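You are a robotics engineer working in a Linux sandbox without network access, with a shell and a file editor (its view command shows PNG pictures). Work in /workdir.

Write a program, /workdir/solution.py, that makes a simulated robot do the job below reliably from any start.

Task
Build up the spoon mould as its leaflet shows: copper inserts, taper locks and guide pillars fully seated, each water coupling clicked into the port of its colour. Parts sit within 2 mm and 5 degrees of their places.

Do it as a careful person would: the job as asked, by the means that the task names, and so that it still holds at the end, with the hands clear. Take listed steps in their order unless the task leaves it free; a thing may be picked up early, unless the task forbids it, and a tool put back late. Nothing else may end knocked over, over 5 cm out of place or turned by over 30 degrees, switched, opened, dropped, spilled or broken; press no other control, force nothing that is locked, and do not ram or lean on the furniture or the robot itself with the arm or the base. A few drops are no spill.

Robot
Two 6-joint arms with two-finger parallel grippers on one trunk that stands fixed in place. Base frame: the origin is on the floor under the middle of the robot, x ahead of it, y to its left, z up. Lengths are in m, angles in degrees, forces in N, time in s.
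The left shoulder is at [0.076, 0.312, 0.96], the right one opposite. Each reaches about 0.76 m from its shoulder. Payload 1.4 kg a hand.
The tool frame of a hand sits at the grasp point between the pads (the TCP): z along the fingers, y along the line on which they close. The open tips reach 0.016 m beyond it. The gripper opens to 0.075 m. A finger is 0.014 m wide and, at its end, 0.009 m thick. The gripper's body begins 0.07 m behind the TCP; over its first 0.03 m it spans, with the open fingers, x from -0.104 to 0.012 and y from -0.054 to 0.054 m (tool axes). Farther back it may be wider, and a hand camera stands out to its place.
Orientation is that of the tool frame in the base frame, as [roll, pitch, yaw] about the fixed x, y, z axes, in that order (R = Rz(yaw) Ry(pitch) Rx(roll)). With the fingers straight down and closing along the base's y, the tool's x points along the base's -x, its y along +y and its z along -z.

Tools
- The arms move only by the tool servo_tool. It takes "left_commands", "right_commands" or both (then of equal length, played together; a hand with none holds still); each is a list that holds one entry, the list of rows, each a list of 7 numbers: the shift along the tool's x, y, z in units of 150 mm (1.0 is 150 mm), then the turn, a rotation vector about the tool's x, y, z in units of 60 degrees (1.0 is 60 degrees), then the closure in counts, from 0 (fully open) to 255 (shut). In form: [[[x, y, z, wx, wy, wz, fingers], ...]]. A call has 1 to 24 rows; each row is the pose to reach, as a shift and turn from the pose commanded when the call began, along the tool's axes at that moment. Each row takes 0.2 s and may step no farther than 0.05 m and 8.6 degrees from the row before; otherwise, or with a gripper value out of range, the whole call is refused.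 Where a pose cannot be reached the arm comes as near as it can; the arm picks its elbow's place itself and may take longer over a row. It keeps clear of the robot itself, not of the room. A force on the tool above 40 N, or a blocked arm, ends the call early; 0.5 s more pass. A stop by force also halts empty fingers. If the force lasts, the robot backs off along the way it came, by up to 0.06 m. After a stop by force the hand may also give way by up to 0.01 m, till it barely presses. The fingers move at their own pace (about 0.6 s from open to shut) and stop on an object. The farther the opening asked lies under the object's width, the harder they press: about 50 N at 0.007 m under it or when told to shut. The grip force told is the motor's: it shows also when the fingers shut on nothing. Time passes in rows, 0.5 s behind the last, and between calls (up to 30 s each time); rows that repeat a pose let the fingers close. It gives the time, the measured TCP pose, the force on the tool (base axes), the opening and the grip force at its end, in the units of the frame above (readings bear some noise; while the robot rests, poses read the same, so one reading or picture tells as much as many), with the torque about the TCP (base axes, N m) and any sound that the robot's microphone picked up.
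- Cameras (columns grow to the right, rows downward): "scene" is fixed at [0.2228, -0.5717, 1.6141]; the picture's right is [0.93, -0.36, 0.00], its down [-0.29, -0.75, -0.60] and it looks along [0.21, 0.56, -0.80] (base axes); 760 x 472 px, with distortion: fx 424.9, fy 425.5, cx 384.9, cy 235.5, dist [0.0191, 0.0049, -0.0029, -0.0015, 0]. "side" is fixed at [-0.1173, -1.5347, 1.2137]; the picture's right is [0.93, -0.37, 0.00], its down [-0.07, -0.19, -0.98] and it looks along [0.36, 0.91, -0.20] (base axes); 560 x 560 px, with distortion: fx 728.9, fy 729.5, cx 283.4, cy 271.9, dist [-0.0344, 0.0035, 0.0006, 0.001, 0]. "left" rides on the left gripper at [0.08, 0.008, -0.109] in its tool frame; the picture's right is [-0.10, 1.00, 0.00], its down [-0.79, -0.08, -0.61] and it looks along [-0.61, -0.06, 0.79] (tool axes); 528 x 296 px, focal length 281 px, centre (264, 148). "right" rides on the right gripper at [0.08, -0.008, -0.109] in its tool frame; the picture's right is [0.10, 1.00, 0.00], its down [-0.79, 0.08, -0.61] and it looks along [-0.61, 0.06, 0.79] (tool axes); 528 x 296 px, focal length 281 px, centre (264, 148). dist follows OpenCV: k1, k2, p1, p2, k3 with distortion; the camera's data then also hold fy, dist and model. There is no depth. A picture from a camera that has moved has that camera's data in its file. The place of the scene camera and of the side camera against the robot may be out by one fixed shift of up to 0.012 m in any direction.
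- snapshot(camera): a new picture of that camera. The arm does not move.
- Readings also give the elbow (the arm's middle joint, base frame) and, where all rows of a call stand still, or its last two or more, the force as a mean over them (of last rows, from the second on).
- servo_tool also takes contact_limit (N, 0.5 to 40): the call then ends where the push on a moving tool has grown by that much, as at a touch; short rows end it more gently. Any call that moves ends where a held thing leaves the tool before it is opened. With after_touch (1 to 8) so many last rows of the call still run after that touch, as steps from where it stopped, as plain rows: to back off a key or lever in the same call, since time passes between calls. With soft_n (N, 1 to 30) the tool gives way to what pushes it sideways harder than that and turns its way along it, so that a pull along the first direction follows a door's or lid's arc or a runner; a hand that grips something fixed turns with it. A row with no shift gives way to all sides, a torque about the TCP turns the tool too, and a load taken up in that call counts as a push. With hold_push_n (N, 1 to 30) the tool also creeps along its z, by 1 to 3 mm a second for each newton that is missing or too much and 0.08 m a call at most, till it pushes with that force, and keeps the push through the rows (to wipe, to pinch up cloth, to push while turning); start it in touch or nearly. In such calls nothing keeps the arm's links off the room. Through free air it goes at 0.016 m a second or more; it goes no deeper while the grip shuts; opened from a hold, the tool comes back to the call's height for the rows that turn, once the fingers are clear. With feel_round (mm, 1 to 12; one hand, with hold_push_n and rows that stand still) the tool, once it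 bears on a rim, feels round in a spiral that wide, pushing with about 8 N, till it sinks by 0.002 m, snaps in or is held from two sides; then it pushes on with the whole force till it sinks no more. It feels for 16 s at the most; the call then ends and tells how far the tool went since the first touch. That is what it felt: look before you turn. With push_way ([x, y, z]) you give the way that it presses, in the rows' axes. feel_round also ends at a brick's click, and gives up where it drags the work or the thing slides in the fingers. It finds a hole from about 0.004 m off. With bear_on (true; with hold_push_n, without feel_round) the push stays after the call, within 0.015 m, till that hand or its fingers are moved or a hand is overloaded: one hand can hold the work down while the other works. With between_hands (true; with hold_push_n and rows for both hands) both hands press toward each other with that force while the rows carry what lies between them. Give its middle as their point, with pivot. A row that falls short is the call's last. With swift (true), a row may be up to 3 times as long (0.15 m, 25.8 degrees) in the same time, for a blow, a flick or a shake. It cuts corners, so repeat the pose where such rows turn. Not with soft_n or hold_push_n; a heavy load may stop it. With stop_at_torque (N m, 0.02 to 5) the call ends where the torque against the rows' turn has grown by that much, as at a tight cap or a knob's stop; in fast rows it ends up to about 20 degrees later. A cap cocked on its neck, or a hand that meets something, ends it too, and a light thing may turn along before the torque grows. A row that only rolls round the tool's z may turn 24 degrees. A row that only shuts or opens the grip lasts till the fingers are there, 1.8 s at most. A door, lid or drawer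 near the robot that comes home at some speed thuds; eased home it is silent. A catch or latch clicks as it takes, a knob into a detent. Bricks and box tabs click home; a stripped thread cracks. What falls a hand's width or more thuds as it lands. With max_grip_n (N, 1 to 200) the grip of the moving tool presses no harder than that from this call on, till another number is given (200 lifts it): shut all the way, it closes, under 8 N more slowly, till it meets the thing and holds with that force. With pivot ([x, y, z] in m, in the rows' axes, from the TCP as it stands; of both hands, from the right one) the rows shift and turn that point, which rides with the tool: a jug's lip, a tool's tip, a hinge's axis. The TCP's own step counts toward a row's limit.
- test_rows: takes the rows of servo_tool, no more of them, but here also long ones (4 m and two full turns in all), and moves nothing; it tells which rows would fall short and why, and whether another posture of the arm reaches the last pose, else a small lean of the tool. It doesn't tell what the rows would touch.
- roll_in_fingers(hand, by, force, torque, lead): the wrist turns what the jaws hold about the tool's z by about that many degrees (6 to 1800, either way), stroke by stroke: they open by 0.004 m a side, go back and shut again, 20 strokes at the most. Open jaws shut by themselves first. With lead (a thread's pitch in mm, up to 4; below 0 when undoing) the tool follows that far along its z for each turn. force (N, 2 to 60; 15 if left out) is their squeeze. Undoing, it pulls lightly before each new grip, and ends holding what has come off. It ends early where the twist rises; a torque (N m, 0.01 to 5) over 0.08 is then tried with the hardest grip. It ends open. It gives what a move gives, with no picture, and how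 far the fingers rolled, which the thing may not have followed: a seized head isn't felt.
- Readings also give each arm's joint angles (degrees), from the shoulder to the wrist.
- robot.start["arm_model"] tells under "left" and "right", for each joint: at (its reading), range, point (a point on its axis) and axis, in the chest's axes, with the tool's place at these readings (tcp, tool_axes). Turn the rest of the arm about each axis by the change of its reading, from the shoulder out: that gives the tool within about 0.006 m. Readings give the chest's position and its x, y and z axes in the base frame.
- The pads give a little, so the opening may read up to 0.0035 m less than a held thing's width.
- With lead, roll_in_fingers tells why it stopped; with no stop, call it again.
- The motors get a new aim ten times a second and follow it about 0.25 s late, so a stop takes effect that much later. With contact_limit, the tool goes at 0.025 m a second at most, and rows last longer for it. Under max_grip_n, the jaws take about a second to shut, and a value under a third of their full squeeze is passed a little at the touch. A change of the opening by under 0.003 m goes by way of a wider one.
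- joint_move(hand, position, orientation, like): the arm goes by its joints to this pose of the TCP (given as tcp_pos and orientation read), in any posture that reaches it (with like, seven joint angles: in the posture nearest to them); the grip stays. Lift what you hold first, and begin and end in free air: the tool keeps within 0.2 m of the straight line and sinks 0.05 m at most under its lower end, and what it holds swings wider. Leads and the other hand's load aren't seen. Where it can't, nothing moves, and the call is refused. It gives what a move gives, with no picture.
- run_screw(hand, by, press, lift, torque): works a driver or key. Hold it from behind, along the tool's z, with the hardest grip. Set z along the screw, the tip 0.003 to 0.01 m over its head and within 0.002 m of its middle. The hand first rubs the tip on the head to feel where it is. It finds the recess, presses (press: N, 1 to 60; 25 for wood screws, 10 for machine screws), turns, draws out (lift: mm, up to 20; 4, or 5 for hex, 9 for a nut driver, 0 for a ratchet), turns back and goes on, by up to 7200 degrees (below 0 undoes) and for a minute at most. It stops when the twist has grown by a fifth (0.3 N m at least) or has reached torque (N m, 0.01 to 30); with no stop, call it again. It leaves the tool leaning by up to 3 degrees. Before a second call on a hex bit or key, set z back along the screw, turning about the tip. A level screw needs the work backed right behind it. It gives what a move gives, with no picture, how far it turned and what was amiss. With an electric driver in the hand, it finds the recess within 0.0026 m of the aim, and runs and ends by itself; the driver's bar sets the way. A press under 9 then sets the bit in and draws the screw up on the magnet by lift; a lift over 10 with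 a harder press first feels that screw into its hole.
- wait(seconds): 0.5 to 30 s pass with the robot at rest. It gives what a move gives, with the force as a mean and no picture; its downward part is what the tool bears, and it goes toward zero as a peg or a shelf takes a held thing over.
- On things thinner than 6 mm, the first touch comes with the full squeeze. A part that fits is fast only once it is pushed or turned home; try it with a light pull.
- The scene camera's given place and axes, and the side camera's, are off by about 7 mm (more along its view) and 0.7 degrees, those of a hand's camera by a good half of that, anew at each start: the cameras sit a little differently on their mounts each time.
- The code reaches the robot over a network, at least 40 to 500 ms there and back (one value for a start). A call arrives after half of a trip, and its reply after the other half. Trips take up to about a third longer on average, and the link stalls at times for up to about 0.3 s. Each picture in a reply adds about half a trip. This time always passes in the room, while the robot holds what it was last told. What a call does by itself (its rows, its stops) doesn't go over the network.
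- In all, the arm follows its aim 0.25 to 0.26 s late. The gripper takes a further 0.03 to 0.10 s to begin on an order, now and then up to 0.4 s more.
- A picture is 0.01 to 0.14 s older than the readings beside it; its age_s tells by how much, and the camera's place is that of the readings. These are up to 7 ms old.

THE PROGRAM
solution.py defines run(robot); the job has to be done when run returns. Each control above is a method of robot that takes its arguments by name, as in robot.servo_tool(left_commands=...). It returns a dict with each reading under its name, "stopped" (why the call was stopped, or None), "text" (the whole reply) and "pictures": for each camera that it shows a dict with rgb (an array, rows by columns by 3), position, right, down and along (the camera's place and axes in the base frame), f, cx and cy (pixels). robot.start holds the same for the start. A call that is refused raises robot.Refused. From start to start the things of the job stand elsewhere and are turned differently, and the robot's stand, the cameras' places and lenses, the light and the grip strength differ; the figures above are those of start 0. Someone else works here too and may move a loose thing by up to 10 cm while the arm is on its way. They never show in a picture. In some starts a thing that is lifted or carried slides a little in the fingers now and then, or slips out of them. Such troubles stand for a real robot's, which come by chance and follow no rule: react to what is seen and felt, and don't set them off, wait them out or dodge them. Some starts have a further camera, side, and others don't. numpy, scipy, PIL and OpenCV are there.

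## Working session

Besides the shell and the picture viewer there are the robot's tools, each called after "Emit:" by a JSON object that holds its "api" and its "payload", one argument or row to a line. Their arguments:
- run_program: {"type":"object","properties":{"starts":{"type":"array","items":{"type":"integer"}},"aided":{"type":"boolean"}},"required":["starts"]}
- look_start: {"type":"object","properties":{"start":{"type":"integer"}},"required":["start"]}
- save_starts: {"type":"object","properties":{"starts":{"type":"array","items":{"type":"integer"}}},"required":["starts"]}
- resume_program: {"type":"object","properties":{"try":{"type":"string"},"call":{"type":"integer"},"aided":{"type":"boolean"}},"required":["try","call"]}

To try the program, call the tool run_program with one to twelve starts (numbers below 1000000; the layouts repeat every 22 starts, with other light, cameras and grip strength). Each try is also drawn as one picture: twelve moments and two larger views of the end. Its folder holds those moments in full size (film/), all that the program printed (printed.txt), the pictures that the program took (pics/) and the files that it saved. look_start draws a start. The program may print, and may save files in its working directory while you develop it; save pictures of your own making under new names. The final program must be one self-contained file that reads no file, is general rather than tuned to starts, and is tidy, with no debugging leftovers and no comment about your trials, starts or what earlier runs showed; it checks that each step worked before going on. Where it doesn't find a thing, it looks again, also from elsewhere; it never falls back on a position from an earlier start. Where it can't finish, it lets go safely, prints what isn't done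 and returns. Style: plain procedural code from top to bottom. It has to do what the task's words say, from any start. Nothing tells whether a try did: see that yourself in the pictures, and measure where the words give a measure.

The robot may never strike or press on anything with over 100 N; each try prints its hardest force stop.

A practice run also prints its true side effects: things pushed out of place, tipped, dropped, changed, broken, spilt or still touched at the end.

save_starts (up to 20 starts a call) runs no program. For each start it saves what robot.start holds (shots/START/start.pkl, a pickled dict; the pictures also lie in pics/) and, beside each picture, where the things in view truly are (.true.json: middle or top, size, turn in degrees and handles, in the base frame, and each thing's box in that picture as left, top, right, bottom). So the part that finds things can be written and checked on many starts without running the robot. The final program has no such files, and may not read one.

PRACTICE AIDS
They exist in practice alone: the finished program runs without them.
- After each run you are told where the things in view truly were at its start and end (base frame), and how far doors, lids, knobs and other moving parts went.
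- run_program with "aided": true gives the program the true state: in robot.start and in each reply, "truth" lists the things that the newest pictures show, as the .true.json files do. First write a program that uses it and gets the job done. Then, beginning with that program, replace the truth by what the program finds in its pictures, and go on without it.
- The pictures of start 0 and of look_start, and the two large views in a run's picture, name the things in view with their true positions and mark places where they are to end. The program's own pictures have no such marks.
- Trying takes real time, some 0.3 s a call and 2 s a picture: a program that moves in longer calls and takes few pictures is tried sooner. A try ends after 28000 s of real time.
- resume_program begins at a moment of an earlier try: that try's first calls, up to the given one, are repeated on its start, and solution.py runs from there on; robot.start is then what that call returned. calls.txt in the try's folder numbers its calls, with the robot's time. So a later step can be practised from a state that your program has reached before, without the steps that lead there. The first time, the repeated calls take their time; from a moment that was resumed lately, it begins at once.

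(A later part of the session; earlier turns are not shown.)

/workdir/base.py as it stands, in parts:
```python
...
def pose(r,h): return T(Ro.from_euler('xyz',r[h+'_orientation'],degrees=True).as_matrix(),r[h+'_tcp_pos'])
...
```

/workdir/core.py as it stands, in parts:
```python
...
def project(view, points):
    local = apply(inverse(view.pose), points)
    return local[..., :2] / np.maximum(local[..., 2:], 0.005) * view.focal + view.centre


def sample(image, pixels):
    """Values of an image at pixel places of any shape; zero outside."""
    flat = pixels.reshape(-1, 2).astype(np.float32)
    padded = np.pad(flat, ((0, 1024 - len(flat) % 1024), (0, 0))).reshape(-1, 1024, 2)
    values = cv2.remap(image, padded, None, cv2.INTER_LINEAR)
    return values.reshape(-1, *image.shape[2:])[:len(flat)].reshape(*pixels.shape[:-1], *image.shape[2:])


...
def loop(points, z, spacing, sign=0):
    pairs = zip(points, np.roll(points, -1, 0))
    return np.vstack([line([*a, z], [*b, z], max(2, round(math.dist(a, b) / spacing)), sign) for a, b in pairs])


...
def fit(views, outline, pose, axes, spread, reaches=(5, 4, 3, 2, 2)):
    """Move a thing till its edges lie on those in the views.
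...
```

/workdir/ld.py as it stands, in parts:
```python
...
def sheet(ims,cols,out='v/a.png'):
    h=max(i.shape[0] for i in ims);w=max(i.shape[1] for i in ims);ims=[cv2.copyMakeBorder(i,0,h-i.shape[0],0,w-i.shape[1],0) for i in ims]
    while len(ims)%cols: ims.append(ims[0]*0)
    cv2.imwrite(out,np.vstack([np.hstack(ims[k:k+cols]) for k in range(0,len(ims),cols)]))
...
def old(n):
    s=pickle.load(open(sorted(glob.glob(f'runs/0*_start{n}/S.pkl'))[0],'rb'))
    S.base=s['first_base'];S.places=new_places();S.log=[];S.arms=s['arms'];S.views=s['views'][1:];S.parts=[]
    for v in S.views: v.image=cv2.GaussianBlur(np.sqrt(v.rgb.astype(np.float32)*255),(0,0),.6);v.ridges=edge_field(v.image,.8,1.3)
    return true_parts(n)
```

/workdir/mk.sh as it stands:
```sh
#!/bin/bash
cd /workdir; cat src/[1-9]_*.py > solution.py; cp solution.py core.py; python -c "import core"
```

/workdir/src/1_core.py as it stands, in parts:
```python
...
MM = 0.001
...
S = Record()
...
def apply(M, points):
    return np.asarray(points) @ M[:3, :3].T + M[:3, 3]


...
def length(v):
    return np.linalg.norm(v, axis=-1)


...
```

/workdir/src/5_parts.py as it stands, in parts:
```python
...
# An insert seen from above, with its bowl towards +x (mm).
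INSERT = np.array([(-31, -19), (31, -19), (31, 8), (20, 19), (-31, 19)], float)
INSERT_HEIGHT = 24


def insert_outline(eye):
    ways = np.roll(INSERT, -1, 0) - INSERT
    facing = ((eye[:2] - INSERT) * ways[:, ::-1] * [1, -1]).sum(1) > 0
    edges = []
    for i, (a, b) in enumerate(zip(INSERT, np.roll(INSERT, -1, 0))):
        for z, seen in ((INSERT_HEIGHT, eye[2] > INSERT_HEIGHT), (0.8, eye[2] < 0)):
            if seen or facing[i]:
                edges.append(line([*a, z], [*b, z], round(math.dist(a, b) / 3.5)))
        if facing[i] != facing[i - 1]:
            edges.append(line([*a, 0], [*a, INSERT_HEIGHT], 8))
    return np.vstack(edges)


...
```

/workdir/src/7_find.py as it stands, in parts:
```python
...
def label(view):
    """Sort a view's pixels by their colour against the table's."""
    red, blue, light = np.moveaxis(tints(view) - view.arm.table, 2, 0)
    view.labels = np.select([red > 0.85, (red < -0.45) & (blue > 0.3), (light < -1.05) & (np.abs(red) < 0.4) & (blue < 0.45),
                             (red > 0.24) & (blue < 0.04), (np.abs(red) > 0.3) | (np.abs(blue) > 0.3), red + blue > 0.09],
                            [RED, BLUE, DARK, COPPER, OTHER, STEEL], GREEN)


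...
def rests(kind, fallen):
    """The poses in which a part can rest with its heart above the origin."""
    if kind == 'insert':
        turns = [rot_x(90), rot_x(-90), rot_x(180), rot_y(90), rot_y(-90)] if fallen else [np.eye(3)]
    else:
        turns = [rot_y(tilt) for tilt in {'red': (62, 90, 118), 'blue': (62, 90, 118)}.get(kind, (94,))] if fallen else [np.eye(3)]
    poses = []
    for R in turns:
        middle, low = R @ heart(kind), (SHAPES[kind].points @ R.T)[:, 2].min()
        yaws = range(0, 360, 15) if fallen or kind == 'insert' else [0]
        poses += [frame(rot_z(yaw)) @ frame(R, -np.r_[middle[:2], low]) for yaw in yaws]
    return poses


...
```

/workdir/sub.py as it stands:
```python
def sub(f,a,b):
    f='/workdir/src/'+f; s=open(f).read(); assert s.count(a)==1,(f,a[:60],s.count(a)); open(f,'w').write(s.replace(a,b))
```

```bash
cd /workdir; (timeout 550 python t23.py 2 3 4 5 6 8 9 10 11 12 > v/p1.txt 2>&1 &  timeout 550 python t23.py 13 14 15 16 17 18 19 20 21 > v/p2.txt 2>&1; wait); cat v/p1.txt v/p2.txt
```

```text
2 [525.   0.] 8s iL1 iL2 iL2 iL0 lL1 lL1 rL2 bL2 pL1 pR0 pL2 tR0
3 [575.   0.] 6s iL2 iR2 iL1 iR1 lL3 lL1 rL2 bL6 pL0 pR0 pL6 tR1
4 [575.  50.] 9s iL6 iL2 iL1 iR1 lL2 lL1 rL11(0,(40,29),(7.5),(0.7)) bL2 pL1 pR1 pL0 tR0
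5 [525. 100.] 14s iL0 iL1 iL1 iL9 lL1 lL1 rL2 bL2 pL1 pR0 pR3 tR0
6 [575.   0.] 9s iL2 iR3 iL1 iR1 lL3 lL2 rL3 bL3 pL1 pR1 pR1 tR0
8 [575.  50.] 14s iL2 iL2 iL0 iR5> iR1 lL2 lL1 rL2 bL2 pL1 pR1 pR4 tR2
9 [525.   0.] 10s iL1 iR1 iL2 iR1 lL1 lL1 rL2 bL2 pL1 pR0 pR1 tR0
10 [575.  50.] 11s iL2 iL2 iL1 iR5> iR1 lL2 lL1 rL2 blue:NONE pL1 pR1 pR1 tR1
11 [525.   0.] 9s iR2 iL2 iL0 iR0 lL1 lL1 rL2 blue:NONE pL0 pR0 pR1 tR0
12 [525.  50.] 10s iL0 iR1 iL0 iR0 lL1 lL1 rL2 bL2 pL0 pR0 pL1 tR0
13 [575.  50.] 7s iL2 iL5 iL0 iR1 lL2 lock:NONE rL2 blue:NONE pL0 pR1 pR1 tR0
14 [625.   0.] 26s iL6> iL2 iR4 iL6> iL2 iL2 lL12(0,(55,23),(1.4),(8.3)) lL7 rL3 bL2 pL1 pR1 pR1 tR10(0,(70,64),(6.8),(1.2))
15 [ 443. -159.] 12s iR0 iR0 iR0 iL4 lR3 lock:NONE rR3 bR7 pR0 pR0 pR0 tR0
16 [525. 100.] 28s iL0 iL1 iL0 iR4> iL0 lL1 lL1 rL6 bL3 pL1 pR0 pR9 tR0
17 [525.   0.] 9s iL1 iR1 iR0 iR0 lL1 lL1 rL3 bL4 pR2 pR1 pR1 tR0
18 [575.  50.] 24s iL2 iL2 iL1 iL1 lL2 lock:NONE rL3 bL2 pR4> pL0 pR1 pR8 tR0
19 [525.  50.] 7s iL0 iL1 iL0 iR0 lL1 lL1 rL2 bL2 pL0 pR0 pL1 tL1
20 [525. 100.] 7s iL1 iL1 iL0 iL0 lL1 lL1 rL2 bL2 pL0 pR0 pillar:NONE tR0
21 [575.   0.] 14s iL2 iR2 iL1 iR1 lL3 lL1 rL2 bL4 pR5> pL0 pR1 pR1 tR0
```

```bash
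cd /workdir; cat > t24.py <<'E'
from ld import *
ims=[]
for n in (7,0,14):
    T=old(n)
    for p in [p for p in T if p.kind=='insert'][:2]:
        S.leaflet=None
        vs=sorted([v for v in S.views if (sample(v.free,project(v,apply(p.pose,p.shape.points)))>0).all()],key=lambda v:length(v.pose[:3,3]-p.pose[:3,3]))
        for v in vs[:2]:
            f=fit([v],p.shape.outline,p.pose,p.pose,[.1,.1,3,.003,.003,.001])
            x,y=np.meshgrid(np.arange(-36,36,.2),np.arange(24,-24,-.2));im=sample(v.rgb,project(v,apply(f.pose,np.dstack([x,y,0*x+24])*MM)))[...,::-1].copy()
            for a in range(-30,31,10):
                for b in range(-20,21,10): cv2.circle(im,(int((a+36)*5),int((24-b)*5)),1,(255,0,0),-1)
            ims.append(im)
sheet(ims,4)
E
python t24.py
```

```text
(no output)
```

View /workdir/v/a.png

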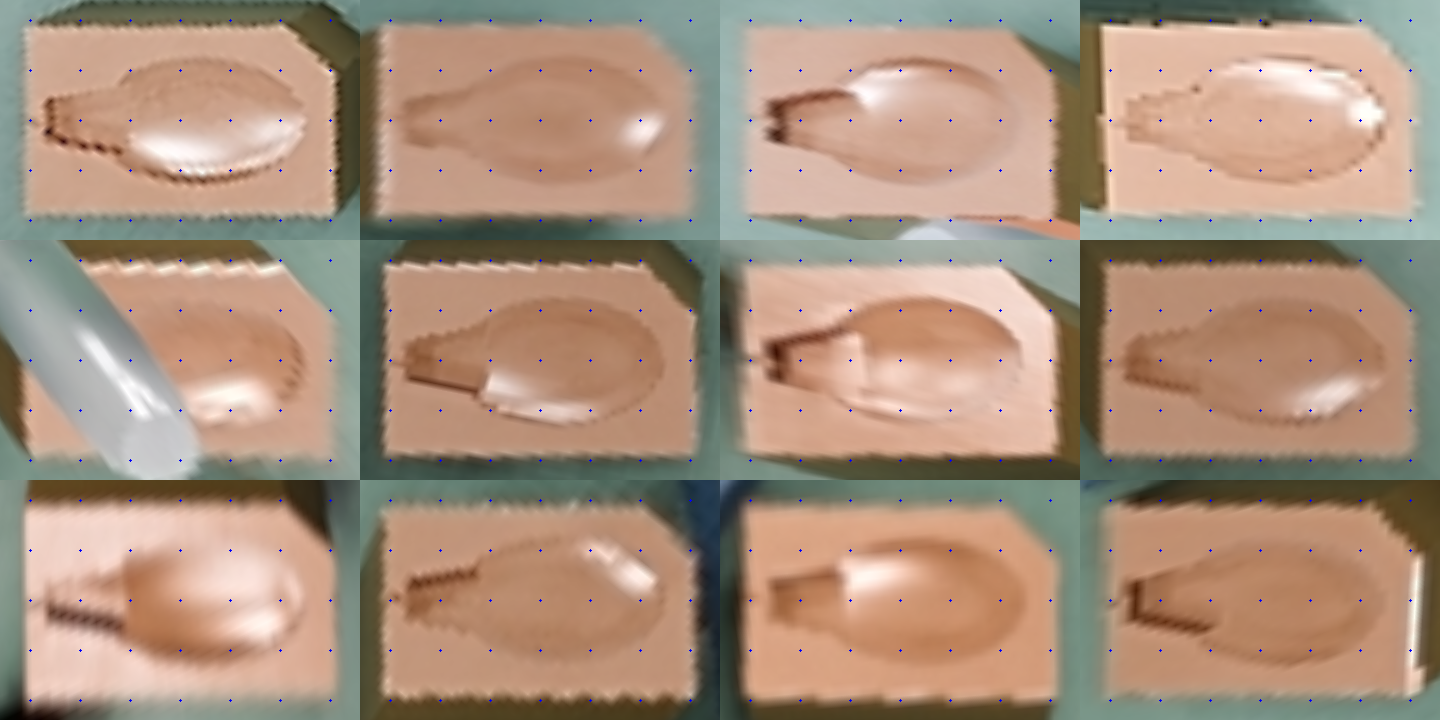

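```bash
cd /workdir; python - <<'E'
from sub import sub
sub('5_parts.py','''INSERT_HEIGHT = 24
''','''INSERT_HEIGHT = 24
BOWL = np.array([(-27, 4.2), (-11.5, 6.8), (-5, 11), (5, 12.7), (15, 11), (22, 6.5), (25, 0)])
BOWL_EDGES = loop(np.vstack([BOWL, BOWL[-2::-1] * [1, -1]]), INSERT_HEIGHT, 4)
''')
sub('5_parts.py','''    edges = []
    for i, (a, b)''','''    edges = [BOWL_EDGES] if eye[2] > INSERT_HEIGHT + 0.3 * length(eye) else []
    for i, (a, b)''')
sub('5_parts.py',"(31, 8), (20, 19)","(31, 8.5), (20.5, 19)")
sub('7_find.py',"(red < -0.45) & (blue > 0.3)","(red < -0.2) & (blue - red > 0.55)")
sub('7_find.py',"red > 0.85,","red > 0.75,")
sub('7_find.py',"range(0, 360, 15) if fallen or kind == 'insert' else [0]","range(0, 360 if fallen else 180, 15) if fallen or kind == 'insert' else [0]")
E
./mk.sh; sed -i "s/for kind,c in ((.*/for kind,c in eval(os.environ.get('K',\"(('insert',4),('lock',2),('red',1),('blue',1),('pillar',4))\")):/" t21.py; K="(('insert',4),('red',1),('blue',1))" python t21.py 2>&1 | grep -v == | cut -c1-260 | paste - - - | sed 's/ c0\.[0-9]//g'
```

```text
insert 0 6.0: [0.91 91/67 e0 y-0] [0.88 88/69 e1 y0] [0.87 87/62 e0 y-1] [0.82 82/73 e1 y1] 	red 0 0.9: [0.68  e0] 	blue 0 0.7: [0.75  e0] 
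insert 0 5.0: [0.87 87/63 e0 y-0] [0.85 85/61 e1 y-0] [0.82 82/61 e1 y0] [0.80 80/70 e1 y-0] 	red 0 0.5: [0.48  e1] 	blue 0 0.7: [0.73  e1] 
insert 0 5.3: [0.88 88/60 e0 y0] [0.86 86/63 e1 y-0] [0.83 83/68 e0 y-0] [0.79 79/63 e0 y0] 	red 0 0.8: [0.58  e0] 	blue 0 0.9: [0.63  e1] 
insert 0 5.1: [0.89 89/72 e1 y0] [0.86 86/62 e1 y0] [0.84 84/63 e1 y-0] [0.83 83/65 e1 y0] 	red 0 0.7: [0.60  e3] 	blue 0 0.9: [0.79  e1] 
insert 0 5.4: [0.88 88/62 e1 y-0] [0.86 86/60 e0 y0] [0.86 86/72 e0 y0] [0.78 78/58 e0 y1] 	red 0 0.8: [0.64  e1] 	blue 0 0.6: [0.55  e0] 
insert 0 4.6: [0.90 90/67 e0 y0] [0.89 89/69 e0 y-0] [0.87 87/66 e0 y0] [0.81 81/58 e1 y0] 	red 0 0.8: [0.81  e1] 	blue 0 0.6: 
blue 1 8.4: [0.81 81/79 e1 l60 b103] 	insert 0 4.6: [0.91 91/73 e2 y0] [0.91 91/70 e1 y0] [0.87 87/65 e1 y-0] [0.74 74/60 e2 y1] 	red 0 0.6: [0.63  e3] 
blue 0 1.0: [0.83  e1] 	insert 0 4.7: [0.90 90/73 e0 y0] [0.90 90/67 e1 y0] [0.88 88/64 e0 y-0] [0.81 81/65 e0 y1] 	red 0 0.7: [0.75  e1] 
blue 0 0.9: [0.41  e3] 	blue 1 8.9: [0.81 81/72 e1 l92 b21] 	insert 0 6.4: [0.91 91/70 e1 y0] [0.91 91/72 e1 y0] [0.89 89/69 e1 y1] [0.86 86/62 e1 y-0] 
red 0 0.7: [0.69  e1] 	blue 0 0.8: [0.94  e2] 	insert 0 8.8: [0.89 89/70 e2 y-0] [0.89 89/61 e2 y0] [0.87 87/70 e2 y0] [0.80 80/71 e2 y-0] 
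red 0 0.7: [0.64  e1] 	blue 0 1.4: [0.77  e1] 	insert 0 6.3: [0.91 91/75 e1 y-0] [0.86 86/73 e1 y0] [0.84 84/58 e1 y0] [0.84 84/71 e1 y0] 
red 0 1.1: [0.72  e1] 	blue 0 0.9: [0.60  e3] 	
```

```bash
cd /workdir; ls runs/015_start0/pics | head -20; ls runs/011_start0/pics | head -20; df -h . | tail -1; du -sh runs; head -5 runs/015_start0/calls.txt; ls runs/015_start0
```

```text
046_left.json
046_left.png
052_left.json
052_left.png
053_right.json
053_right.png
061_right.json
061_right.png
064_right.json
064_right.png
070_left.json
070_left.png
077_left.json
077_left.png
078_right.json
078_right.png
090_right.json
090_right.png
094_right.json
094_right.png
000_left.json
000_left.png
000_right.json
000_right.png
000_scene.json
000_scene.png
000_side.json
000_side.png
005_left.json
005_left.png
007_left.json
007_left.png
010_left.json
010_left.png
012_left.json
012_left.png
015_left.json
015_left.png
017_left.json
017_left.png
/dev/vda        252G  2.2G   80G   3% /
438M	runs
1 2.9 s joint_move
2 3.8 s joint_move
3 6.9 s servo_tool
4 7.0 s snapshot
5 10.7 s servo_tool
S.pkl
calls.txt
film
film.png
pics
printed.txt
solution.py
```

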